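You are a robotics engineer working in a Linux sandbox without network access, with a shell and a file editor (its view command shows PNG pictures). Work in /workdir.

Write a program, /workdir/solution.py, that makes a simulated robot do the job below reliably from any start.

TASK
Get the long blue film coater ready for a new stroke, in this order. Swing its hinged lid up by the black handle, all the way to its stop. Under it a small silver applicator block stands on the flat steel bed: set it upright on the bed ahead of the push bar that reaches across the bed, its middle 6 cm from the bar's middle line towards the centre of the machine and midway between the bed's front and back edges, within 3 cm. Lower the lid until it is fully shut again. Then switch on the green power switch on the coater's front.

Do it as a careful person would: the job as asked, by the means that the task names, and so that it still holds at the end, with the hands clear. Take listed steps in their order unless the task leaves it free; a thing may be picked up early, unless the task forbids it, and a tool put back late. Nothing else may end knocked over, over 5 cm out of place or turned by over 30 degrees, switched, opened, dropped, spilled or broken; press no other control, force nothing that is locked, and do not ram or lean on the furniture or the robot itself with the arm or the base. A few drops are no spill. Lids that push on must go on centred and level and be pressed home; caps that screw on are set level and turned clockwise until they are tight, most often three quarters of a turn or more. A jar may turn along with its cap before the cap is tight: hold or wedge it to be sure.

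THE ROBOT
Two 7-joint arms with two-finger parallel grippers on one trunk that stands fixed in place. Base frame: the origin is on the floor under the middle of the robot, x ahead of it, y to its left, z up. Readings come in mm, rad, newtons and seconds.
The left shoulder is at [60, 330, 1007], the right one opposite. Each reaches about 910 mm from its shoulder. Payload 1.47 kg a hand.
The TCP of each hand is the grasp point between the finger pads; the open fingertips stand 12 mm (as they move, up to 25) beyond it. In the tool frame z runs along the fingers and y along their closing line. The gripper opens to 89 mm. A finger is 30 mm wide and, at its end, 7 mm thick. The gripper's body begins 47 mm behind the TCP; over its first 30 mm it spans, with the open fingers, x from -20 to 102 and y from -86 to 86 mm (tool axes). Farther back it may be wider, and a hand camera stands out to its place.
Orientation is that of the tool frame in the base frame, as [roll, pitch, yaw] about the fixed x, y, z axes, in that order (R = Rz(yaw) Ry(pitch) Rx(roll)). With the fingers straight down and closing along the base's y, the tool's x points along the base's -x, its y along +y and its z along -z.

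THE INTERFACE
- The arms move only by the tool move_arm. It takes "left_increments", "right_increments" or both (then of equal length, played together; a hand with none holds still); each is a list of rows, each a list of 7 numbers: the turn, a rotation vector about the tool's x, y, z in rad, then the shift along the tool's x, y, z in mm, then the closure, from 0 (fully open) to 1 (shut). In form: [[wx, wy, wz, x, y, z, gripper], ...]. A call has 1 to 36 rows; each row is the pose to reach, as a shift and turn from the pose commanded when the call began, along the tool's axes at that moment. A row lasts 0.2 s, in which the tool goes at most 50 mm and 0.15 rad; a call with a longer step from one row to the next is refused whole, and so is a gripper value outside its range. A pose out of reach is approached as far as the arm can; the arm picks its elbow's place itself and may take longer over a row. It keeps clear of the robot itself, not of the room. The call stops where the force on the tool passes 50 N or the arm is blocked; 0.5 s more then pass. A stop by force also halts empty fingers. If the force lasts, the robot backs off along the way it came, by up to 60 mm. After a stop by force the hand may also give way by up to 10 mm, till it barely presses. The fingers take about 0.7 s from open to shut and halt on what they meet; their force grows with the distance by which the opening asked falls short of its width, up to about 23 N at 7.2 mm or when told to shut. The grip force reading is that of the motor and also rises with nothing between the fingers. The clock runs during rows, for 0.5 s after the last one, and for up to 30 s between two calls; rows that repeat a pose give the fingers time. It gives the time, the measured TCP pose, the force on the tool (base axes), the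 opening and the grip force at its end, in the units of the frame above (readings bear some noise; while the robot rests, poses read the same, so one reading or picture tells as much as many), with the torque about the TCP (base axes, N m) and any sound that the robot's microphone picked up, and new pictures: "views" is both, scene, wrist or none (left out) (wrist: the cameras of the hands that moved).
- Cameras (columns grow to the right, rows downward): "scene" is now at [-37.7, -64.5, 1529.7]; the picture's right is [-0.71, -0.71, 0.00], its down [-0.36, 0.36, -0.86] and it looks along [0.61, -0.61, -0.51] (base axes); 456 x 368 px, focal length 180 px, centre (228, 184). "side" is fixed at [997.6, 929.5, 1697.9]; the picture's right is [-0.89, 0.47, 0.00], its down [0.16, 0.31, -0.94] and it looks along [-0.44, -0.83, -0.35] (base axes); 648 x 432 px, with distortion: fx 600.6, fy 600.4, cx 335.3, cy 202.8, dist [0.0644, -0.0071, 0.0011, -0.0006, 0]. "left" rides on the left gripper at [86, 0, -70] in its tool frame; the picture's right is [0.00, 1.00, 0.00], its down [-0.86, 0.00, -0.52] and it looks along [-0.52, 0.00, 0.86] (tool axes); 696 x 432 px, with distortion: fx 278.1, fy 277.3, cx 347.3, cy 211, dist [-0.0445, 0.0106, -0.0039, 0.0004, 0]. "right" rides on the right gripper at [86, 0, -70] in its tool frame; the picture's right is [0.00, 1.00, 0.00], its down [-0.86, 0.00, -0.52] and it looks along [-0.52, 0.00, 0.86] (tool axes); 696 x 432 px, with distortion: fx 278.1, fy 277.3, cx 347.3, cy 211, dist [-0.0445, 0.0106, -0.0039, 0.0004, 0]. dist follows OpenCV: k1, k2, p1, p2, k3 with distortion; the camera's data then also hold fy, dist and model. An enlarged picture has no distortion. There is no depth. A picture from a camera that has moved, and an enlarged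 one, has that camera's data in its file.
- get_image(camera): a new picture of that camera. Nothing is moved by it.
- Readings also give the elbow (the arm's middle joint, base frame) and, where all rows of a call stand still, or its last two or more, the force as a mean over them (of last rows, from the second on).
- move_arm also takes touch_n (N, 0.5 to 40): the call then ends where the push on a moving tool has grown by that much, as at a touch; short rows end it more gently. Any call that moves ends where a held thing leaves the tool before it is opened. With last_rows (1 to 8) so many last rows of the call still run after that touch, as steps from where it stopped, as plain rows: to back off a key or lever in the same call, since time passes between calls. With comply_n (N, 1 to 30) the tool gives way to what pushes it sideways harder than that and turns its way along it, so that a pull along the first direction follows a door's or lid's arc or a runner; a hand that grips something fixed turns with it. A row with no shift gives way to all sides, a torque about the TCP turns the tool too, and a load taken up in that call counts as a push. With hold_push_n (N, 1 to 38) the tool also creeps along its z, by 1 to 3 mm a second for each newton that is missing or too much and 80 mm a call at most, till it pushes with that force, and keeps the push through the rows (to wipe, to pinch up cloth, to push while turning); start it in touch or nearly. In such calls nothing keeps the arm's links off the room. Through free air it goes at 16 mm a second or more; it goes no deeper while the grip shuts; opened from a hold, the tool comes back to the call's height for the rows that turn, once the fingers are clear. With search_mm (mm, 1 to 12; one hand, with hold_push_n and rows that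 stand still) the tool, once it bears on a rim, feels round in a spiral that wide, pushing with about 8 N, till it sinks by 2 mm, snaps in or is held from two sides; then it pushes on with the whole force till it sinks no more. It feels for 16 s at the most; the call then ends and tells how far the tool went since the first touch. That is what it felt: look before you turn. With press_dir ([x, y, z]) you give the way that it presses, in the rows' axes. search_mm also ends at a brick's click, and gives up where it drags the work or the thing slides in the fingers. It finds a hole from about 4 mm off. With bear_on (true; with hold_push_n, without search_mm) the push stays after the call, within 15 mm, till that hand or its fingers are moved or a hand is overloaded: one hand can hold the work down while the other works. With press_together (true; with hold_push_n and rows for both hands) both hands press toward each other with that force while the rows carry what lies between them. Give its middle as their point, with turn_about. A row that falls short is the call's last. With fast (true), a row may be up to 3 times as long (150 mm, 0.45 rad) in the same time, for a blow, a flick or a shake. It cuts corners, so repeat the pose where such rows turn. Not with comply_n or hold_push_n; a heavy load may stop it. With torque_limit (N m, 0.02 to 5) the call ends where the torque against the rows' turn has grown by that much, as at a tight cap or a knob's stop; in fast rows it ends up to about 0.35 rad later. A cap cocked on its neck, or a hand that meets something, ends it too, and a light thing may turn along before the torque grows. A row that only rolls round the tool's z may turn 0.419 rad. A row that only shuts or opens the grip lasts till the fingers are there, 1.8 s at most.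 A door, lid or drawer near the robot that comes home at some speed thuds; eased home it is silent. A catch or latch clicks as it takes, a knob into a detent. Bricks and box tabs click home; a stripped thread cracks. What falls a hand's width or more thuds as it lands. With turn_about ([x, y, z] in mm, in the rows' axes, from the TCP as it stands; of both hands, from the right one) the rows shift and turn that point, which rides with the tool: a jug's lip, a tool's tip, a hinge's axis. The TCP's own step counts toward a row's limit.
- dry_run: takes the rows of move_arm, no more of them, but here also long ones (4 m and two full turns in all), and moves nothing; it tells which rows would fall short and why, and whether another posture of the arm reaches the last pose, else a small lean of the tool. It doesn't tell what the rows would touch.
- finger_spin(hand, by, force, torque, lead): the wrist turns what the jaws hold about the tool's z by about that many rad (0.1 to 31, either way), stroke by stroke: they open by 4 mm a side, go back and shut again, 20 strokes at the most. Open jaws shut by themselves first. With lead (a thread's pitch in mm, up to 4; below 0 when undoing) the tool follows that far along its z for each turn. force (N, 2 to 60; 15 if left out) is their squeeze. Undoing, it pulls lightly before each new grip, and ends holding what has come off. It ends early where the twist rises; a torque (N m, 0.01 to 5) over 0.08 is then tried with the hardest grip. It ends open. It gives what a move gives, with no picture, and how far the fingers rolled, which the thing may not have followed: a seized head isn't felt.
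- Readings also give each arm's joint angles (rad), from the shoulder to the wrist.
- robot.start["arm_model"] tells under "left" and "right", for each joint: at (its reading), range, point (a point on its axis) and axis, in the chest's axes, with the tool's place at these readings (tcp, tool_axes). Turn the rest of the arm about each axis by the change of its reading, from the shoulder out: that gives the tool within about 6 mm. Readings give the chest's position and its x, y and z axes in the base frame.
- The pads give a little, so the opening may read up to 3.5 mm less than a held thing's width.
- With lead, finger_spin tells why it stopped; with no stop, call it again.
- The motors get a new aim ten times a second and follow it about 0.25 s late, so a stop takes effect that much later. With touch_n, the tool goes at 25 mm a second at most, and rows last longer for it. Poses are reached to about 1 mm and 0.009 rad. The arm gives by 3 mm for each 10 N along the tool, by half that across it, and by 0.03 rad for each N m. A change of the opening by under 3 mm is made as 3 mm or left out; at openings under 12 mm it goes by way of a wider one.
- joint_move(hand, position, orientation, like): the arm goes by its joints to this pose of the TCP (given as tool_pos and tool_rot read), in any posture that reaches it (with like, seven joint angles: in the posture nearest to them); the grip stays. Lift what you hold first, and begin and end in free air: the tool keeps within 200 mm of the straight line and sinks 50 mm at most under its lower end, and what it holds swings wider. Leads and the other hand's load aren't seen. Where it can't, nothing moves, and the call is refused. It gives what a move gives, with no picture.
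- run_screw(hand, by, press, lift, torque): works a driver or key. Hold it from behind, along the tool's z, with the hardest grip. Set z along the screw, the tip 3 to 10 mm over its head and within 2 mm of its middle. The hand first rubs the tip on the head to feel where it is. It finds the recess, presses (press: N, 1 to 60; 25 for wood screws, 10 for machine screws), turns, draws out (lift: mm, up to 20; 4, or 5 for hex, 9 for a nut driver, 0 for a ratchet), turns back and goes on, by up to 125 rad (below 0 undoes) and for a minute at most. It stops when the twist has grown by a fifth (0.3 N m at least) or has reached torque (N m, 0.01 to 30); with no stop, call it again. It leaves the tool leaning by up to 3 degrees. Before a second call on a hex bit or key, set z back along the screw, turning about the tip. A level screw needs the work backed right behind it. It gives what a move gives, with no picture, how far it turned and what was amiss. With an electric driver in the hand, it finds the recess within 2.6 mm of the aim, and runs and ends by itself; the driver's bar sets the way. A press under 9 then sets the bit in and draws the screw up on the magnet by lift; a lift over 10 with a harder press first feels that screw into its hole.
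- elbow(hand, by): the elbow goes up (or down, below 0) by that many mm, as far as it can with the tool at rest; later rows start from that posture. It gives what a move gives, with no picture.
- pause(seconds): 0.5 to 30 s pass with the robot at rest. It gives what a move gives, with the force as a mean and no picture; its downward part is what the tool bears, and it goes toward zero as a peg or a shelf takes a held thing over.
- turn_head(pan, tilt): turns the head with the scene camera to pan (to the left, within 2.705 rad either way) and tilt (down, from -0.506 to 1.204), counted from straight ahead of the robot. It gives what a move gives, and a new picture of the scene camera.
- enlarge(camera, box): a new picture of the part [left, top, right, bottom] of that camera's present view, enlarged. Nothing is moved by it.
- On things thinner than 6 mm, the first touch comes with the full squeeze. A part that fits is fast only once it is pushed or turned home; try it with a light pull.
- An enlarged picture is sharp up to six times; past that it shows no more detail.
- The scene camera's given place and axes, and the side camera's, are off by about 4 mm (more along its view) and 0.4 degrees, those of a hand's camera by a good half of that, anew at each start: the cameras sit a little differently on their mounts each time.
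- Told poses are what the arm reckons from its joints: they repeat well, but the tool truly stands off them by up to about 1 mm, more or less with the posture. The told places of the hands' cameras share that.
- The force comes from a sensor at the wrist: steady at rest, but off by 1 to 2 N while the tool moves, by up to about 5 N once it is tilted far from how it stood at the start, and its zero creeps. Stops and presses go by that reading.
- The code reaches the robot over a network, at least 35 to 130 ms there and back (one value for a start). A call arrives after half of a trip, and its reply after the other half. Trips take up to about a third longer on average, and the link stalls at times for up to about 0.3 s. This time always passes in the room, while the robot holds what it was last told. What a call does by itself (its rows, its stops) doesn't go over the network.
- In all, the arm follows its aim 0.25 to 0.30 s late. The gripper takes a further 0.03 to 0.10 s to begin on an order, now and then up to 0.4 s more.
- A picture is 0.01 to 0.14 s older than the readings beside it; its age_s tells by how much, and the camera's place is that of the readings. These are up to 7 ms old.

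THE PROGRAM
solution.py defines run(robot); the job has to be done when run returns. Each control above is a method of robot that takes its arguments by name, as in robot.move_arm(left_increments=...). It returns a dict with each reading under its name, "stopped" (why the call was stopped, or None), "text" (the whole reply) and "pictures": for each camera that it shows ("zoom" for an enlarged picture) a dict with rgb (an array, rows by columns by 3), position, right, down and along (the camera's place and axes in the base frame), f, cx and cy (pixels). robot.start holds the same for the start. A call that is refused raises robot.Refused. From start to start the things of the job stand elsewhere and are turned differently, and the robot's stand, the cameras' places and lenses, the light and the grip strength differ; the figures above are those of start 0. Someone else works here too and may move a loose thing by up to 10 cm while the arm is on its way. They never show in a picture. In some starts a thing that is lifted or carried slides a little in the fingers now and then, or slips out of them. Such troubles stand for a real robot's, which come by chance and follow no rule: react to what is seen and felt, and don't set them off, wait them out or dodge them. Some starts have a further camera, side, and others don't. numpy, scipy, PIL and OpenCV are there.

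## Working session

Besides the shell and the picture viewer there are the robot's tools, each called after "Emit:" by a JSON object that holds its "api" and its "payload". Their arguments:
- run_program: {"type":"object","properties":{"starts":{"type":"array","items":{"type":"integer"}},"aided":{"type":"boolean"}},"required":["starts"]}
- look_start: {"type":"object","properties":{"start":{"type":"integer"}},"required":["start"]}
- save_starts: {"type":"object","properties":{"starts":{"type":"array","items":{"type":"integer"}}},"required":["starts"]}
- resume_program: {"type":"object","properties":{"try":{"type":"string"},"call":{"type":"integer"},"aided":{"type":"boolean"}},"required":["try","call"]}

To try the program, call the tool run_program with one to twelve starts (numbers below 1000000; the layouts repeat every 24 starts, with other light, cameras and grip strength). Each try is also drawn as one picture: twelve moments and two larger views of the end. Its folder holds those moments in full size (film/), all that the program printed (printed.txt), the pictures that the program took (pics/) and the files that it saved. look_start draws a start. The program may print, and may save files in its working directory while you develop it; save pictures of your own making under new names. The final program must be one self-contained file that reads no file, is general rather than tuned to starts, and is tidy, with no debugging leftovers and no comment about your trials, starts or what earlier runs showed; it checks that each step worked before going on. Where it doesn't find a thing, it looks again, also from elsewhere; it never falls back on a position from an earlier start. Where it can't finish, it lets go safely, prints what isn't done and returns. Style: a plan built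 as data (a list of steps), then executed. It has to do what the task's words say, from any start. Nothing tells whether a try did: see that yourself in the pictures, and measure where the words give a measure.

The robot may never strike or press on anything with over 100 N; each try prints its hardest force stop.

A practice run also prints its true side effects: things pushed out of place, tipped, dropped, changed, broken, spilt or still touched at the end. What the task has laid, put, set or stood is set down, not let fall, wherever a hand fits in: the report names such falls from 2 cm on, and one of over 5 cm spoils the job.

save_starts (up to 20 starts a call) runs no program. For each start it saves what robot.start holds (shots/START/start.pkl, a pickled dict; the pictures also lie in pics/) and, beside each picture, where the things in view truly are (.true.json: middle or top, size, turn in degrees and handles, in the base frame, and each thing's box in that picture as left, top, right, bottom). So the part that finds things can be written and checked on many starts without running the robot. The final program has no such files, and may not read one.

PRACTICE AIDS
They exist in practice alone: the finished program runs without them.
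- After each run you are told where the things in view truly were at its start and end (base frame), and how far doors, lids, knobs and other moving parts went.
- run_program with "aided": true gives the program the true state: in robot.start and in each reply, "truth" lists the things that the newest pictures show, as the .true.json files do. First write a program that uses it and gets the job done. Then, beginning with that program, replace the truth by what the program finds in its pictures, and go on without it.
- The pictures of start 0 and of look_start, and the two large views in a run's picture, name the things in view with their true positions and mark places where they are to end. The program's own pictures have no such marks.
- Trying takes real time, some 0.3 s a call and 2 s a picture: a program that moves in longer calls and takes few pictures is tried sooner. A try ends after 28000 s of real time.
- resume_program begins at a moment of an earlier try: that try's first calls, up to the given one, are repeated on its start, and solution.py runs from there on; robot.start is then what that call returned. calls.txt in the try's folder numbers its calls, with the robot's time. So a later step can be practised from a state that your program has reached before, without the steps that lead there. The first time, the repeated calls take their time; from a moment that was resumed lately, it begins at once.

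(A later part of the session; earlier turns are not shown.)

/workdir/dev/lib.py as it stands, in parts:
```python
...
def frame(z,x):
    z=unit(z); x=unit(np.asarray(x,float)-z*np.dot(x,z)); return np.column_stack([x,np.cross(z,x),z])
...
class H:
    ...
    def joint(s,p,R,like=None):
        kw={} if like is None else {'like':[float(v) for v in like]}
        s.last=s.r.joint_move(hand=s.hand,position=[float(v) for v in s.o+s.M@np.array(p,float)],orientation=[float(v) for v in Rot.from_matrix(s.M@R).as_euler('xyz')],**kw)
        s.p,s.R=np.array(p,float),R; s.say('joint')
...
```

View /workdir/pics/m.png

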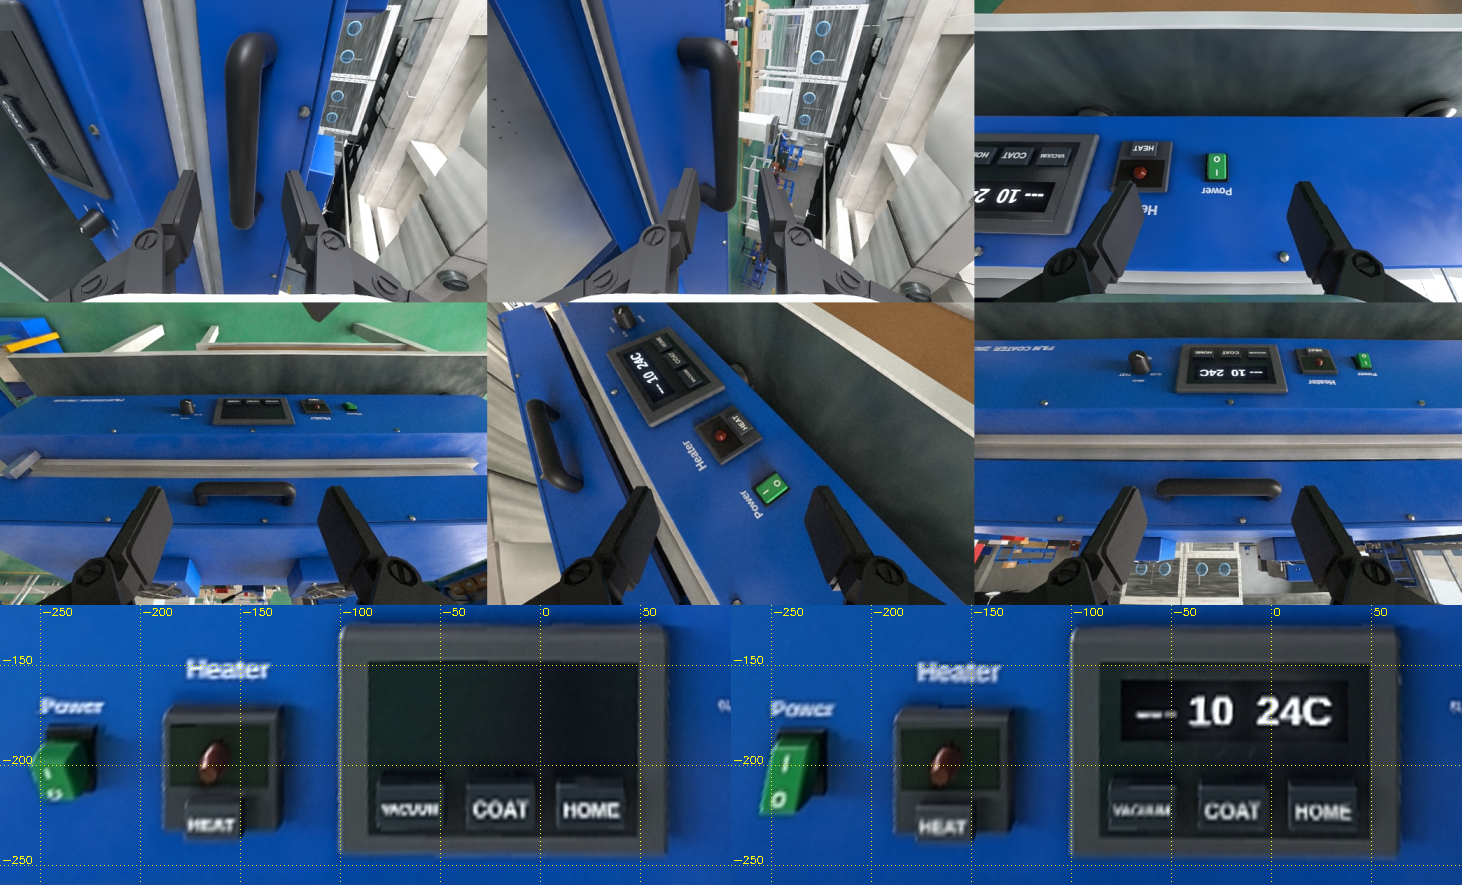

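```bash
cd /workdir/dev; cat > vis.py <<'E'
import cv2
import numpy as np
from scipy.optimize import least_squares, minimize
from scipy.spatial.transform import Rotation

X, Y, Z = np.eye(3)


def turn(axis, degrees):
    return Rotation.from_rotvec(axis * np.radians(degrees)).as_matrix()


def to_base(place, points):
    """Coater-frame points in the base frame; place is the coater's (x, y, z, yaw in degrees)."""
    return np.asarray(points, float) @ turn(Z, place[3]).T + place[:3]


def sample(image, pixels):
    """Image values at sub-pixel places (..., 2); NaN outside the picture."""
    flat = pixels.reshape(-1, 2).astype(np.float32)
    padded = np.resize(flat, (len(flat) // 1000 + 1, 1000, 2))
    values = cv2.remap(image, padded, None, cv2.INTER_LINEAR, borderValue=np.nan)
    return values.ravel()[:len(flat)].reshape(pixels.shape[:-1])


class View:
    """One picture with its camera. Pixels that the hand's own fingers cover are NaN."""

    def __init__(self, picture, opening=None):
        self.picture = picture
        self.position = np.asarray(picture["position"], float)
        self.axes = np.column_stack([picture["right"], picture["down"], picture["along"]])
        rgb = picture["rgb"].astype(np.float32)
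        if opening is not None:
            rgb[self.finger_mask(opening)] = np.nan
        self.rgb = rgb
        self.grey = rgb.mean(axis=2)
        self.blue = np.maximum(rgb[..., 2] - rgb[..., :2].max(axis=2), 0)
        self.is_blue = np.clip((self.blue / (rgb[..., 2] + 15) - 0.15) / 0.2, 0, 1)

    def pixels(self, local):
        """Pixels of points given in the camera's own frame."""
        camera = self.picture
        k1, k2, p1, p2, _ = camera.get("dist", np.zeros(5))
        depth = np.maximum(local[..., 2], 1e-3)
        x, y = np.clip(local[..., 0] / depth, -2, 2), np.clip(local[..., 1] / depth, -2, 2)
        r = x * x + y * y
        gain = 1 + k1 * r + k2 * r * r
        column = (x * gain + 2 * p1 * x * y + p2 * (r + 2 * x * x)) * camera["f"] + camera["cx"]
        row = (y * gain + p1 * (r + 2 * y * y) + 2 * p2 * x * y) * camera.get("fy", camera["f"]) + camera["cy"]
        return np.stack([column, row], axis=-1)

    def project(self, points, mount=np.zeros(6)):
        """Pixels of base-frame points; mount corrects the camera's told place (mm) and axes (degrees)."""
        twist = Rotation.from_rotvec(np.radians(mount[3:])).as_matrix()
        return self.pixels(((points - self.position) @ self.axes - mount[:3]) @ twist)

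    def finger_mask(self, opening):
        def block(xs, ys, zs):
            return [(x, y, z) for x in xs for y in ys for z in zs]

        half = opening / 2
        tip = 28 - 13 * (opening / 89) ** 2
        mask = np.zeros(self.picture["rgb"].shape[:2], np.uint8)
        parts = [block((-17, 17), (half - 2, half + 10), (-25, tip)),
                 block((-17, 17), (half - 2, half + 15), (-30, tip - 14)),
                 block((-20, 20), (half, half + 24), (-20,)) + block((-20, 22), (half * 0.6, half + 55), (-55,))]
        for part in parts:
            for side in (1, -1):
                local = (np.array(part) * (1, side, 1) - CAMERA_PLACE) @ CAMERA_AXES
                cv2.fillConvexPoly(mask, cv2.convexHull(self.pixels(local).astype(np.int32)), 1)
        mask[-36:] = 1
        return cv2.dilate(mask, np.ones((9, 9), np.uint8)) > 0


CAMERA_PLACE = np.array([86.0, 0.0, -70.0])
CAMERA_AXES = np.array([[0.0, 1.0, 0.0], [-0.857, 0.0, -0.516], [-0.516, 0.0, 0.857]]).T


def edge(start, end, count, blue, section=((0, 0, 0),)):
    """Samples of an outline with blue paint on one side. Each holds eight points of the part's
    cross-section (whichever shows outermost makes the outline), the edge's direction and the blue side."""
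    start, end = np.array(start, float), np.array(end, float)
    points = np.linspace(start, end, count)[:, None] + np.resize(np.array(section, float), (8, 3))
    directions = np.array([(end - start) / np.linalg.norm(end - start), blue])
    return np.concatenate([points, np.broadcast_to(directions, (count, 2, 3))], axis=1)


def plate(left, right, low, high, proud, count, panel):
    """The outline of a dark box that stands proud of the front panel."""
    section = [(0, 0, 0), (0, -proud, 0)]
    return np.concatenate(
        [edge((left + 5, panel, z), (right - 5, panel, z), count, side, section) for z, side in ((low, -Z), (high, Z))]
        + [edge((x, panel, low + 5), (x, panel, high - 5), count, side, section) for x, side in ((left, -X), (right, X))])

D0 = dict(panel=-28, dl=-100, dr=64, dlo=-243, dhi=-132, dp=7, hl=-188, hr=-128, hlo=-233, hhi=-173, hp=6,
          sl=-249.5, sr=-225, slo=-216, shi=-184, sp=2, bot=-267, railY=40, railZ=-100, lidY=37, lidZ=-50, hy=0, hz=0, hrad=10.5,
          bedB=330, bedL=-489, bedR=455, bedZ=-62, endL=-602)


def make(d):
    p = d['panel']
    ring = [(0, d['hrad'] * np.cos(a), d['hrad'] * np.sin(a)) for a in np.linspace(0, np.pi, 8)]
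    E = dict(
        display=plate(d['dl'], d['dr'], d['dlo'], d['dhi'], d['dp'], 12, p),
        heater=plate(d['hl'], d['hr'], d['hlo'], d['hhi'], d['hp'], 6, p),
        switch=plate(d['sl'], d['sr'], d['slo'], d['shi'], d['sp'], 3, p),
        bottom=edge((-520, p, d['bot']), (480, p, d['bot']), 40, Z),
        rail=edge((-460, d['railY'], d['railZ']), (400, d['railY'], d['railZ']), 40, -Y),
        lid=np.concatenate([edge((-460, d['lidY'], d['lidZ']), (-100, d['lidY'], d['lidZ']), 18, Z), edge((100, d['lidY'], d['lidZ']), (400, d['lidY'], d['lidZ']), 15, Z)]),
        handle=np.concatenate([edge((-45, d['hy'], d['hz']), (45, d['hy'], d['hz']), 10, s * Z, s * np.array(ring)) for s in (1, -1)]),
        bedB=edge((-470, d['bedB'], d['bedZ']), (430, d['bedB'], d['bedZ']), 40, Y),
        bedL=edge((d['bedL'], 80, d['bedZ']), (d['bedL'], 320, d['bedZ']), 20, -X),
        bedR=edge((d['bedR'], 80, d['bedZ']), (d['bedR'], 320, d['bedZ']), 20, X))
    return E


def outline(view, edges, place, mount):
    """Where the edges should show: pixels, and unit normals that point to the blue side."""
    middle = edges[:, :8].mean(axis=1, keepdims=True)
    points = np.concatenate([edges[:, :8], middle, middle + edges[:, 8:]], axis=1)
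    pixels = view.project(to_base(place, points), mount)
    along, blue = pixels[:, 9] - pixels[:, 8], pixels[:, 10] - pixels[:, 8]
    normal = along[:, ::-1] * (1, -1) / (np.linalg.norm(along, axis=1, keepdims=True) + 1e-9)
    normal *= np.sign((normal * blue).sum(axis=1, keepdims=True))
    outermost = np.einsum("nki,ni->nk", pixels[:, :8], normal).argmax(axis=1)
    return pixels[np.arange(len(edges)), outermost], normal


def measure(view, edges, place, mount, reach):
    """The edges that are found within reach pixels, where they show, and how many are in the picture."""
    pixels, normal = outline(view, edges, place, mount)
    steps = np.arange(-reach - 2, reach + 2.1, 0.5)
    lines = pixels[:, None] + steps[:, None] * normal[:, None]
    along = (normal[:, ::-1] * (1, -1))[:, None]
    profile = np.mean([sample(view.blue, lines + k * along) for k in (-1.5, 0, 1.5)], axis=0)
    shown = np.isfinite(profile).all(axis=1)
    profile = np.nan_to_num(profile)
    rise = profile[:, 6:] - profile[:, :-6]
    peak = rise[:, 1:-1].argmax(axis=1) + 1
    rows = np.arange(len(edges))
    before, top, after = (rise[rows, peak + k] for k in (-1, 0, 1))
    found = shown & (top > 12) & (top > 0.4 * profile[rows, peak + 6]) & (top >= before) & (top >= after)
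    offset = steps[peak + 3] + 0.25 * (after - before) / np.maximum(2 * top - before - after, 1e-6)
    return found, pixels + offset[:, None] * normal, shown


def misfit(view, edges, seen, place, mount):
    pixels, normal = outline(view, edges, place, mount)
    return ((seen - pixels) * normal).sum(axis=1)
E
cat > data.py <<'E'
import pickle, numpy as np, glob
from vis import *
np.set_printoptions(precision=2,suppress=True,linewidth=170)
OPEN=dict(g0=53,g1=37,i2=74,i2b=74,i3=74,i6=64)
def load(run,n):
    d=pickle.load(open(f'/workdir/runs/{run}/{n}.pkl','rb'))
    v=View(d['pic'],OPEN.get(n,89)); v.truth=d['truth']
    v.place=np.r_[d['o'],np.degrees(np.arctan2(d['M'][1,0],d['M'][0,0]))]
    return v
def save(n,img): cv2.imwrite('/workdir/pics/'+n+'.png',np.ascontiguousarray(img[...,::-1]))
E
cat > cal.py <<'E'
from data import *
runs=['010_start0','010_start4','010_start10','010_start1','009_start9']
front=['display','heater','switch','bottom','rail','lid','handle']
use=dict(v0=front,v1=front,g0=['display','bottom','rail','lid','handle'],w0=['display','heater','switch','bottom'],i0=['bedB','bedL','bedR'],i1=['bedB','bedL'])
V={(r,n):load(r,n) for r in runs for n in use}
keys=list(D0); x=np.r_[[D0[k] for k in keys],np.zeros(10*len(runs))]; x0=x.copy()
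def unpack(x):
    return dict(zip(keys,x)),{r:x[len(keys)+10*i:len(keys)+10*i+10] for i,r in enumerate(runs)}
sig=np.r_[[0.3 if k in('hy','hz','bedZ') else 4 for k in keys],np.tile([.5,.5,.5,.1,2.3,2.3,4,.23,.23,.23],len(runs))]
for reach in (6,3,2):
    d,per=unpack(x); E=make(d); obs={}
    for (r,n),v in V.items():
        e=np.concatenate([E[k] for k in use[n]])
        f,seen,sh=measure(v,e,v.place+per[r][:4],per[r][4:],reach); obs[r,n]=(f,seen[f],sh)
    def res(x,split=False):
        d,per=unpack(x); E=make(d); out={}
        for (r,n),v in V.items():
            e=np.concatenate([E[k] for k in use[n]]); f,seen,sh=obs[r,n]
            out[r,n]=misfit(v,e[f],seen,v.place+per[r][:4],per[r][4:])
        if split: return out
        a=np.concatenate(list(out.values()))
        return np.r_[np.sign(a)*np.sqrt(np.log1p((a/0.6)**2)),(x-x0)/sig]
    x=least_squares(res,x,x_scale=sig,max_nfev=12).x
d,per=unpack(x); print({k:round(float(v),1) for k,v in d.items()})
for r in runs: print(r,per[r])
E=make(d); out=res(x,True)
for n in use:
    lab=np.concatenate([[k]*len(E[k]) for k in use[n]]); s=''
    for k in use[n]:
        a=np.concatenate([out[r,n][lab[obs[r,n][0]]==k] for r in runs]); tot=sum((obs[r,n][2]&(lab==k)).sum() for r in runs)
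        if len(a): s+=f' {k} {len(a)}/{tot} {np.median(a):.2f}±{a.std():.2f};'
    print(n,s)
pickle.dump((d,per),open('cal.pkl','wb'))
ims=[]
for n in use:
    r=runs[1]; v=V[r,n]; im=v.picture['rgb'].copy(); im[np.isnan(v.grey)]//=2; im[np.isnan(v.grey),0]+=60
    e=np.concatenate([E[k] for k in use[n]]); px,_=outline(v,e,v.place+per[r][:4],per[r][4:])
    for p,f in zip(px,obs[r,n][0]): cv2.circle(im,tuple(int(round(a)) for a in p),1,(255,255,0) if f else (255,0,0),-1)
    ims.append(im)
save('m',np.vstack([np.hstack(ims[i:i+2]) for i in (0,2,4)]))
E
time python3 cal.py
```

```text
{'panel': -30.2, 'dl': -99.8, 'dr': 61.4, 'dlo': -237.3, 'dhi': -131.2, 'dp': 6.8, 'hl': -187.6, 'hr': -131.1, 'hlo': -229.1, 'hhi': -172.2, 'hp': 5.1, 'sl': -250.4, 'sr': -226.0, 'slo': -214.2, 'shi': -183.4, 'sp': 5.4, 'bot': -267.2, 'railY': 35.7, 'railZ': -101.9, 'lidY': 37.3, 'lidZ': -52.6, 'hy': -0.2, 'hz': 0.3, 'hrad': 10.9, 'bedB': 329.8, 'bedL': -488.0, 'bedR': 455.0, 'bedZ': -61.9, 'endL': -602.0}
010_start0 [ 0.27  0.56  0.4  -0.04  1.95  1.63 -0.36  0.16  0.01 -0.1 ]
010_start4 [ 1.78  0.03  0.89  0.17 -2.53 -0.18  1.19 -0.32  0.13  0.11]
010_start10 [ 0.32  1.48  0.54  0.11  2.98  0.59 -2.31 -0.13 -0.32 -0.07]
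010_start1 [-1.06  0.21  0.62 -0.01  2.55  2.36 -0.81  0.19 -0.13 -0.13]
009_start9 [-0.01  0.13 -1.04  0.01 -0.28  1.22 -8.96 -0.17 -0.13  0.06]
v0  display 240/240 -0.08±0.20; heater 120/120 -0.12±0.64; switch 59/60 0.11±0.57; bottom 200/200 0.09±0.23; rail 200/200 0.03±0.23; lid 132/132 -0.02±0.25; handle 100/100 -0.29±0.35;
v1  display 240/240 -0.00±0.26; heater 111/120 -0.10±0.60; switch 58/60 -0.13±0.73; bottom 179/179 0.17±0.22; rail 190/190 -0.00±0.21; lid 146/146 -0.04±0.28; handle 100/100 -0.04±0.31;
g0  display 128/176 0.01±0.56; bottom 23/44 0.07±0.39; rail 38/38 -0.03±0.24; lid 51/51 -0.02±0.25; handle 90/100 0.10±0.18;
w0  display 109/118 -0.01±0.58; heater 83/83 0.22±0.32; switch 60/60 -0.01±0.67; bottom 102/102 -0.16±0.38;
i0  bedB 183/200 0.14±0.35; bedL 100/100 0.06±0.18;
i1  bedB 138/150 -0.10±0.29; bedL 100/100 -0.03±0.57;
real	0m16.652s
user	0m19.695s
sys	0m0.360s
```

View /workdir/pics/m.png

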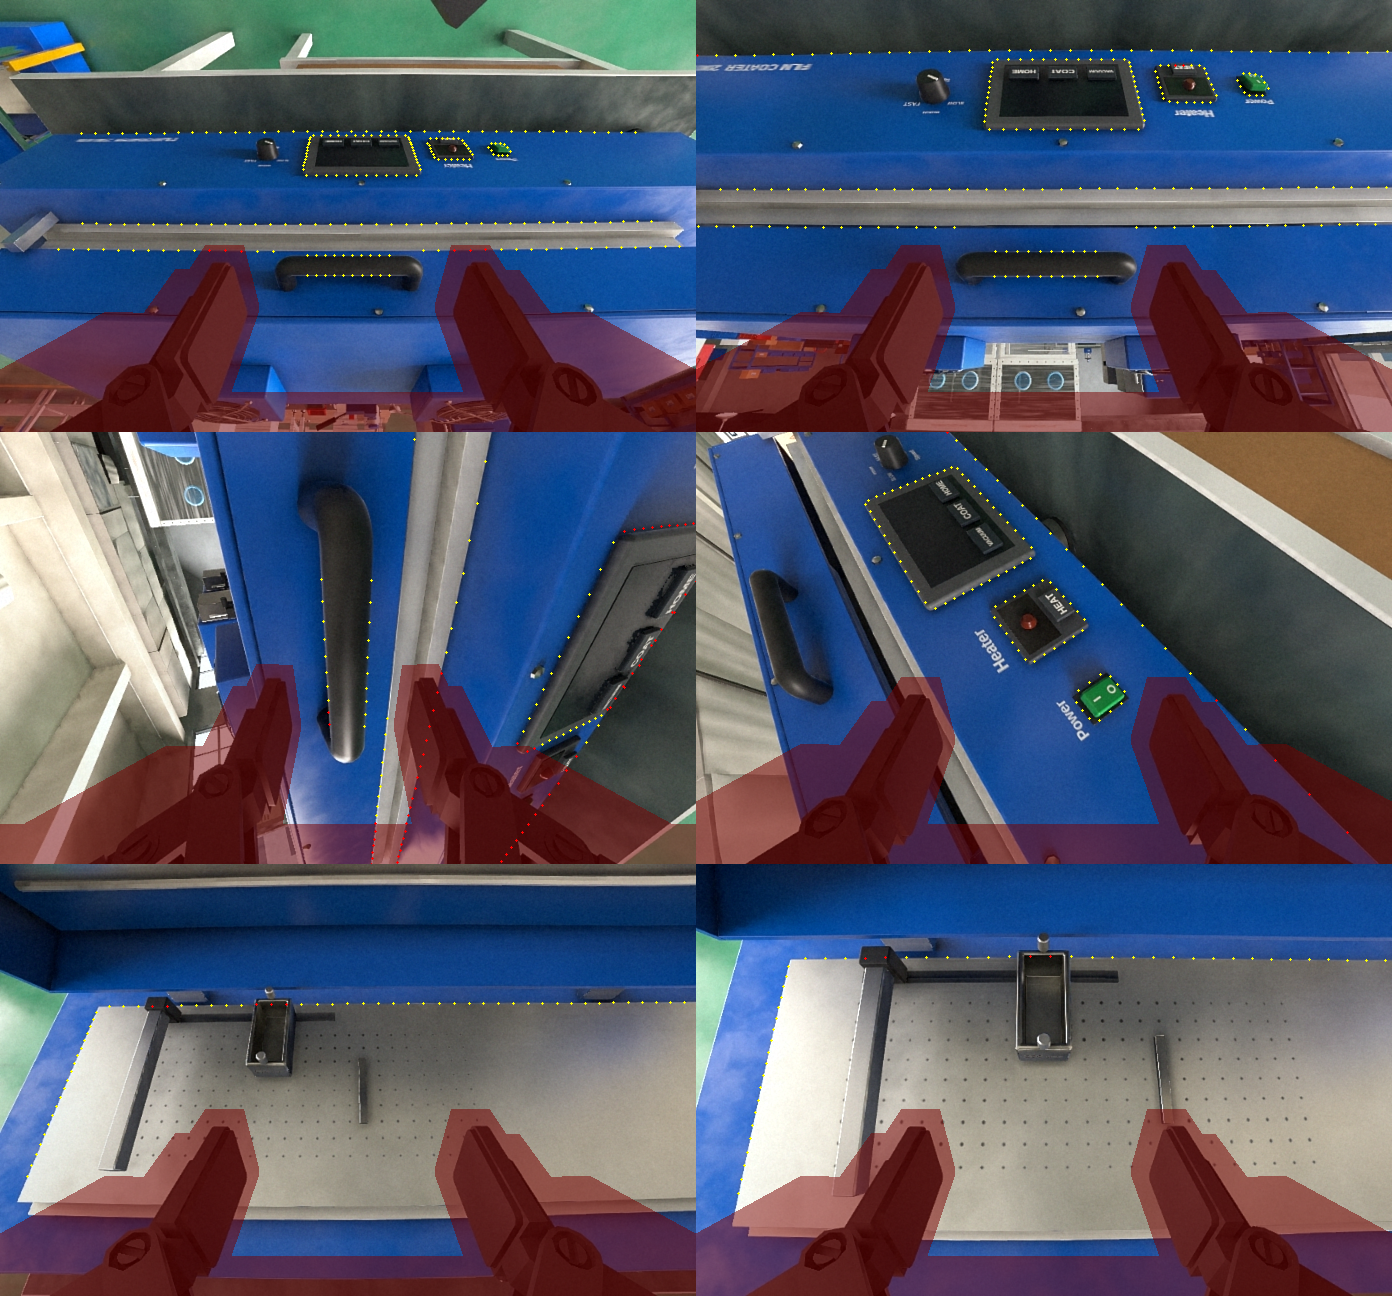

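```bash
cd /workdir/dev; cat > part1.py <<'E'
"""Gets the film coater ready for a stroke: lid up, applicator to the push bar, lid down, power on.

Places are in the coater's own frame unless said otherwise: the origin is the middle of the shut
lid's handle, X runs to the right of someone facing the front, Y into the machine and Z up.
Lengths are in mm, angles in degrees, forces in N.
"""
import itertools

import cv2
import numpy as np
from scipy.optimize import least_squares
from scipy.spatial.transform import Rotation

X, Y, Z = np.eye(3)

# The coater's build.
MACHINE_CENTRE_X = -17.0
PANEL_Y = -30.0
DISPLAY = np.array([-19.0, -37.0, -184.0])
ROCKER_ON_END = np.array([-237.5, -40.0, -192.0])
HINGE = np.array([0.0, 364.0, -7.0])
LID_STOP = 75.0
HANDLE_RADIUS = 10.8
BED_Z, BED_LEFT, BED_RIGHT, BED_FRONT, BED_BACK = -62.0, -488.0, 455.0, 51.0, 330.0
BAR_TOP, BAR_WIDTH = -29.0, 16.0
BLOCK_WIDTH, BLOCK_LENGTH, BLOCK_TOP = 50.0, 100.0, -22.0

# The hand's build, in its tool frame.
FULL_OPENING = 88.7
FINGERTIP_EDGE = np.array([-15.0, 0.0, 25.0])
CAMERA_PLACE = np.array([86.0, 0.0, -70.0])
CAMERA_AXES = np.array([[0.0, 1.0, 0.0], [-0.857, 0.0, -0.516], [-0.516, 0.0, 0.857]]).T
MOUNT_SPREAD = np.array([2.5, 2.5, 5.0, 0.25, 0.25, 0.25])


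# ---------------------------------------------------------------- geometry

def turn(axis, degrees):
    return Rotation.from_rotvec(axis * np.radians(degrees)).as_matrix()


def to_base(place, points):
    """Coater-frame points in the base frame; place is the coater's (x, y, z, yaw) there."""
    return np.asarray(points, float) @ turn(Z, place[3]).T + place[:3]


def with_lid(points, angle):
    """Where points of the shut lid are once it is raised by angle."""
    return (np.asarray(points, float) - HINGE) @ turn(X, -angle).T + HINGE


def grid(*axes):
    return np.stack(np.meshgrid(*axes, indexing="ij"), axis=-1).reshape(-1, len(axes))


def spread(half, step):
    return np.arange(-half, half + step / 2, step)


# ---------------------------------------------------------------- pictures

def sample(image, pixels):
    """Image values at sub-pixel places (..., 2); NaN outside the picture."""
    flat = pixels.reshape(-1, 2).astype(np.float32)
    padded = np.resize(flat, (len(flat) // 1000 + 1, 1000, 2))
    values = cv2.remap(image, padded, None, cv2.INTER_LINEAR, borderValue=np.nan)
    return values.ravel()[:len(flat)].reshape(pixels.shape[:-1])


class View:
    """One picture with its camera. Given the hand's opening, pixels behind its fingers are NaN."""

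    def __init__(self, picture, opening=None):
        self.picture = picture
        self.position = np.asarray(picture["position"], float)
        self.axes = np.column_stack([picture["right"], picture["down"], picture["along"]])
        rgb = picture["rgb"].astype(np.float32)
        if opening is not None:
            rgb[self.finger_mask(opening)] = np.nan
        red, green, blue = rgb.transpose(2, 0, 1)
        self.grey = rgb.mean(axis=2)
        self.blue = np.maximum(blue - np.maximum(red, green), 0)
        self.is_blue = np.clip((self.blue / (blue + 15) - 0.15) / 0.2, 0, 1)
        self.is_green = np.clip((green - np.maximum(red, blue)) / (green + 15) / 0.2, 0, 1)

    def pixels(self, local):
        """Pixels of points given in the camera's own frame."""
        camera = self.picture
        k1, k2, p1, p2, _ = camera.get("dist", np.zeros(5))
        depth = np.maximum(local[..., 2], 1e-3)
        x, y = np.clip(local[..., 0] / depth, -2, 2), np.clip(local[..., 1] / depth, -2, 2)
        r = x * x + y * y
        gain = 1 + k1 * r + k2 * r * r
        column = (x * gain + 2 * p1 * x * y + p2 * (r + 2 * x * x)) * camera["f"] + camera["cx"]
        row = (y * gain + p1 * (r + 2 * y * y) + 2 * p2 * x * y) * camera.get("fy", camera["f"]) + camera["cy"]
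        return np.stack([column, row], axis=-1)

    def project(self, points, mount=(0, 0, 0, 0, 0, 0)):
        """Pixels of base-frame points; mount is the camera's shift and turn off its told place."""
        twist = Rotation.from_rotvec(np.radians(mount[3:])).as_matrix()
        return self.pixels(((points - self.position) @ self.axes - mount[:3]) @ twist)

    def finger_mask(self, opening):
        def box(xs, ys, zs):
            return list(itertools.product(xs, ys, zs))

        half, tip = opening / 2, 26 - 13 * (opening / FULL_OPENING) ** 2
        parts = [box((-16, 16), (half - 1, half + 8), (-25, tip)),
                 box((-16, 16), (half - 1, half + 13), (-30, tip - 14)),
                 box((-16, 18), (half, half + 20), (-22,)) + box((-16, 18), (0.6 * half, half + 50), (-55,))]
        mask = np.zeros(self.picture["rgb"].shape[:2], np.uint8)
        for part, side in itertools.product(parts, (1, -1)):
            local = (np.array(part) * (1, side, 1) - CAMERA_PLACE) @ CAMERA_AXES
            cv2.fillConvexPoly(mask, cv2.convexHull(self.pixels(local).astype(np.int32)), 1)
        mask[-26:] = 1
        return cv2.dilate(mask, np.ones((11, 11), np.uint8)) > 0


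# ---------------------------------------------------------------- the coater's outlines

def edge(start, end, count, blue, section=((0, 0, 0),)):
    """Samples of an outline that has blue paint on one side. Each holds eight points of the part's
    cross-section (the outermost in a picture makes the outline), its direction and its blue side."""
    start, end = np.array(start, float), np.array(end, float)
    points = np.linspace(start, end, count)[:, None] + np.resize(np.array(section, float), (8, 3))
    directions = np.array([(end - start) / np.linalg.norm(end - start), blue])
    return np.concatenate([points, np.broadcast_to(directions, (count, 2, 3))], axis=1)


def plate(left, right, low, high, proud, count):
    """The outline of a dark box that stands proud of the front panel."""
    section = [(0, 0, 0), (0, -proud, 0)]
    return np.concatenate([
        edge((left + 5, PANEL_Y, low), (right - 5, PANEL_Y, low), count, -Z, section),
        edge((left + 5, PANEL_Y, high), (right - 5, PANEL_Y, high), count, Z, section),
        edge((left, PANEL_Y, low + 5), (left, PANEL_Y, high - 5), count, -X, section),
        edge((right, PANEL_Y, low + 5), (right, PANEL_Y, high - 5), count, X, section)])


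HALF_RING = HANDLE_RADIUS * np.array([(0, np.cos(a), np.sin(a)) for a in np.linspace(0, np.pi, 8)])
PANEL_EDGES = np.concatenate([
    plate(-99.8, 61.4, -237.3, -131.2, 7.0, 12),
    plate(-187.6, -131.1, -229.1, -172.2, 5.3, 6),
    plate(-250.4, -226.0, -214.2, -183.4, 5.6, 3),
    edge((-520, PANEL_Y, -267.2), (480, PANEL_Y, -267.2), 40, Z)])
LID_EDGES = np.concatenate([
    edge((-460, 37.3, -52.6), (-100, 37.3, -52.6), 18, Z),
    edge((100, 37.3, -52.6), (400, 37.3, -52.6), 15, Z),
    edge((-45, 0, 0), (45, 0, 0), 10, Z, HALF_RING),
    edge((-45, 0, 0), (45, 0, 0), 10, -Z, -HALF_RING)])
RAIL_EDGES = edge((-460, 35.7, -101.9), (400, 35.7, -101.9), 40, -Y)
FRONT_EDGES = np.concatenate([PANEL_EDGES, RAIL_EDGES, LID_EDGES])
END_EDGES = np.concatenate([
    edge((-602, PANEL_Y, -250), (-602, PANEL_Y, -120), 8, X),
    edge((566, PANEL_Y, -250), (566, PANEL_Y, -120), 8, -X)])
BED_EDGES = np.concatenate([
    edge((-470, BED_BACK, BED_Z), (430, BED_BACK, BED_Z), 40, Y),
    edge((BED_LEFT, 80, BED_Z), (BED_LEFT, 320, BED_Z), 20, -X),
    edge((BED_RIGHT, 80, BED_Z), (BED_RIGHT, 320, BED_Z), 20, X)])


def contrast(view, edges, places, gap):
    """For each place of the coater: how much bluer the picture is on the blue side of its edges."""
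    middle, blue = edges[:, :8].mean(axis=1), edges[:, 9]
    points = np.stack([middle + gap * blue, middle - gap * blue])
    image = cv2.GaussianBlur(view.is_blue, (0, 0), 1.0)
    scores = []
    for chunk in np.array_split(places, len(places) // 1000 + 1):
        turns = Rotation.from_euler("z", chunk[:, 3:], degrees=True).as_matrix()
        moved = points[:, None] @ turns.transpose(0, 2, 1) + chunk[:, None, :3]
        on_blue, off_blue = sample(image, view.project(moved))
        scores.append(np.nan_to_num(on_blue - off_blue).mean(axis=1))
    return np.concatenate(scores)


def climb(view, edges, place, levels):
    """Betters a place by ever finer grids; a level is (mm a step, degrees a step, steps each way, gap)."""
    for step, swing, count, gap in levels:
        shifts = spread(count * step, step)
        places = place + grid(shifts, shifts, shifts, spread(count * swing, swing))
        scores = contrast(view, edges, places, gap)
        place = places[scores.argmax()]
    return place, scores.max()


def search_coater(view):
    """The coater's rough place from a head picture and how well it fits. Every dark spot amid blue
    is tried as its display, at a range of distances and turns."""
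    amid_blue = cv2.blur(view.is_blue, (45, 45)) > 0.3
    dark = (cv2.blur(view.is_blue, (5, 5)) < 0.3) & (cv2.blur(view.grey, (5, 5)) < 110)
    rows, columns = 4 * np.array(np.nonzero((amid_blue & dark)[::4, ::4]))
    if len(rows) == 0:
        return None, 0.0
    camera = view.picture
    rays = np.column_stack([columns - camera["cx"], rows - camera["cy"], np.full(len(rows), camera["f"])])
    rays = rays @ view.axes.T / np.linalg.norm(rays, axis=1, keepdims=True)
    spots = (view.position + rays[:, None] * np.geomspace(600, 1400, 18)[:, None]).reshape(-1, 3)
    spots = spots[(spots[:, 2] > 650) & (spots[:, 2] < 1150)]
    if len(spots) == 0:
        return None, 0.0
    facing = np.degrees(np.arctan2(spots[:, 1], spots[:, 0])) - 90
    yaws = (facing[:, None] + spread(48, 4)).reshape(-1, 1)
    origins = np.repeat(spots, len(yaws) // len(spots), axis=0) - Rotation.from_euler("z", yaws, degrees=True).apply(DISPLAY)
    places = np.column_stack([origins, yaws])
    edges = np.concatenate([FRONT_EDGES, END_EDGES])
    best = places[np.argsort(-contrast(view, edges[::3], places, 16))[:8]]
    levels = [(12, 1.5, 2, 14), (6, 0.8, 2, 10), (3, 0.4, 2, 8)]
    return max((climb(view, edges, place, levels) for place in best), key=lambda found: found[1])


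def outline(view, edges, place, mount):
    """Where the edges should show: pixels, and unit normals that point to the blue side."""
    middle = edges[:, :8].mean(axis=1, keepdims=True)
    points = np.concatenate([edges[:, :8], middle, middle + edges[:, 8:]], axis=1)
    pixels = view.project(to_base(place, points), mount)
    along, blue = pixels[:, 9] - pixels[:, 8], pixels[:, 10] - pixels[:, 8]
    normal = along[:, ::-1] * (1, -1) / (np.linalg.norm(along, axis=1, keepdims=True) + 1e-9)
    normal *= np.sign((normal * blue).sum(axis=1, keepdims=True))
    outermost = np.einsum("nki,ni->nk", pixels[:, :8], normal).argmax(axis=1)
    return pixels[np.arange(len(edges)), outermost], normal


def trace(view, edges, place, mount, reach):
    """The edges found within reach pixels, the pixels where they show, and how many are in sight."""
    pixels, normal = outline(view, edges, place, mount)
    steps = spread(reach + 2, 0.5)
    lines = pixels[:, None] + steps[:, None] * normal[:, None]
    along = (normal[:, ::-1] * (1, -1))[:, None]
    profile = np.mean([sample(view.blue, lines + k * along) for k in (-1.5, 0, 1.5)], axis=0)
    in_sight = np.isfinite(profile).all(axis=1)
    profile = np.nan_to_num(profile)
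    rise = profile[:, 6:] - profile[:, :-6]
    rows, peak = np.arange(len(edges)), rise[:, 1:-1].argmax(axis=1) + 1
    before, top, after = (rise[rows, peak + k] for k in (-1, 0, 1))
    found = in_sight & (top > 10) & (top > 0.4 * profile[rows, peak + 6]) & (top >= np.maximum(before, after))
    offset = steps[peak + 3] + 0.25 * (after - before) / np.maximum(2 * top - before - after, 1e-6)
    return edges[found], (pixels + offset[:, None] * normal)[found], in_sight.sum()


def misfit(view, edges, seen, place, mount):
    pixels, normal = outline(view, edges, place, mount)
    return ((seen - pixels) * normal).sum(axis=1)


class Coater:
    """The coater's place in the base frame. It is fitted to all hand-camera views so far, along with
    the way that camera really sits on its mount."""

    def __init__(self, place):
        self.place = np.array(place, float)
        self.mount = np.zeros(6)
        self.sightings = []

    def solve(self, sightings, guess):
        def residuals(x):
            errors = np.concatenate([misfit(*sighting, x[:4], x[4:]) for sighting in sightings])
            robust = 0.4 * np.sign(errors) * np.sqrt(np.log1p((errors / 0.7) ** 2))
            return np.concatenate([robust, x[4:] / MOUNT_SPREAD, (x[:4] - guess[:4]) / 100])

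        return least_squares(residuals, guess, x_scale=np.r_[3, 3, 3, 0.3, MOUNT_SPREAD], max_nfev=25).x

    def fit(self, view, edges):
        """Takes a view into the fit if most of its edges are where they should be; tells whether it did."""
        x = np.concatenate([self.place, self.mount])
        if not self.sightings:
            x[:4], _ = climb(view, edges, self.place, [(14, 2, 4, 14), (6, 0.8, 2, 9), (3, 0.4, 2, 6)])
        for reach in (9, 5, 2.5):
            found, seen, in_sight = trace(view, edges, x[:4], x[4:], reach)
            if len(found) < 20:
                return False
            x = self.solve(self.sightings + [(view, found, seen)], x)
        good = np.abs(misfit(view, found, seen, x[:4], x[4:])) < 1.5
        if good.sum() < max(20, 0.6 * in_sight):
            return False
        self.sightings.append((view, found[good], seen[good]))
        self.place, self.mount = x[:4], x[4:]
        return True

    def read(self, view, image, points):
        """An image's values at coater-frame points."""
        return sample(image, view.project(to_base(self.place, points), self.mount))

    def from_above(self, view, xs, ys, z):
        """Log brightness of the view as it falls on a level plane, indexed [x, y]."""
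        values = self.read(view, np.log(view.grey + 12), grid(xs, ys, [z]))
        return values.reshape(len(xs), len(ys))
E
cat > data.py <<'E'
import pickle, numpy as np, glob, json, time, cv2
import os
for f in ('part1.py','part2.py'):
    if os.path.exists('/workdir/dev/'+f): exec(open('/workdir/dev/'+f).read())
np.set_printoptions(precision=1,suppress=True,linewidth=170)
OPEN=dict(g0=53,g1=37,i2=74,i2b=74,i3=74,i6=64)
def load(run,n):
    d=pickle.load(open(f'/workdir/runs/{run}/{n}.pkl','rb'))
    v=View(d['pic'],OPEN.get(n,89)); v.truth=d['truth']
    v.place=np.r_[d['o'],np.degrees(np.arctan2(d['M'][1,0],d['M'][0,0]))]
    return v
def save(n,img): cv2.imwrite('/workdir/pics/'+n+'.png',np.ascontiguousarray(img[...,::-1]))
def shot(s):
    d=pickle.load(open(f'/workdir/shots/{s}/start.pkl','rb'))
    l=[t for t in json.load(open(f'/workdir/shots/{s}/pics/000_scene.true.json'))['things'] if t['name']=='film coater lid'][0]
    return d,np.r_[l['handles'][0],np.degrees(np.arctan2(-l['axis'][1],-l['axis'][0]))]
def diff(p,t): return np.r_[turn(Z,t[3]).T@(p[:3]-t[:3]),(p[3]-t[3]+180)%360-180]
E
cat > tc.py <<'E'
from data import *
import sys
for s in eval(sys.argv[1]):
    d,t=shot(s); t0=time.time(); p,sc=search_coater(View(d['pictures']['scene']))
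    print(s,diff(p,t),'%.2f %.1fs'%(sc,time.time()-t0))
E
python3 tc.py 'range(24)'
```

```text
0 [-5.3 -4.4  9.7 -0.5] 0.67 1.5s
1 [ -9.  -10.2  10.1  -0.2] 0.63 1.4s
2 [ 2.7 -2.5 11.  -0.9] 0.71 1.6s
3 [ 7.3 -6.2 -0.5  0.4] 0.68 1.2s
4 [  0.1 -15.3  11.7  -0.5] 0.58 1.6s
5 [ -8.  -16.7   3.8   0.3] 0.72 1.4s
6 [ 2.  -2.1  7.2 -0.5] 0.65 1.4s
7 [ 3.2 -3.7  9.1 -0.5] 0.62 1.4s
8 [-5.5 -3.4  5.8  0. ] 0.67 1.3s
9 [-2.6 -1.4 -2.5  0.1] 0.61 1.1s
10 [ -5.6 -10.2   2.7   0. ] 0.66 1.1s
11 [ 8.1  2.7  4.  -0. ] 0.69 1.5s
12 [-3.   0.8  5.7  0.1] 0.72 1.4s
13 [-3.3 -9.5  5.   0.1] 0.67 1.5s
14 [11.9  0.6  8.3 -0.3] 0.74 1.3s
15 [ 5.9  7.5  6.2 -0.2] 0.77 1.6s
16 [ 3.5 -6.6  4.8 -0.2] 0.63 1.5s
17 [ -4.8 -13.8   8.9  -0.4] 0.64 1.2s
18 [-9.5 -9.3  7.6 -0.3] 0.74 1.6s
19 [-2.   4.3 -0.6 -0.1] 0.68 1.5s
20 [-0.7 -0.5 10.  -0.6] 0.77 2.4s
21 [ 3.3 -7.4  4.  -0.2] 0.67 1.7s
22 [ 2.6  5.6  8.1 -0.6] 0.69 1.7s
23 [-1.3 -5.  -0.5  0.1] 0.71 2.0s
```

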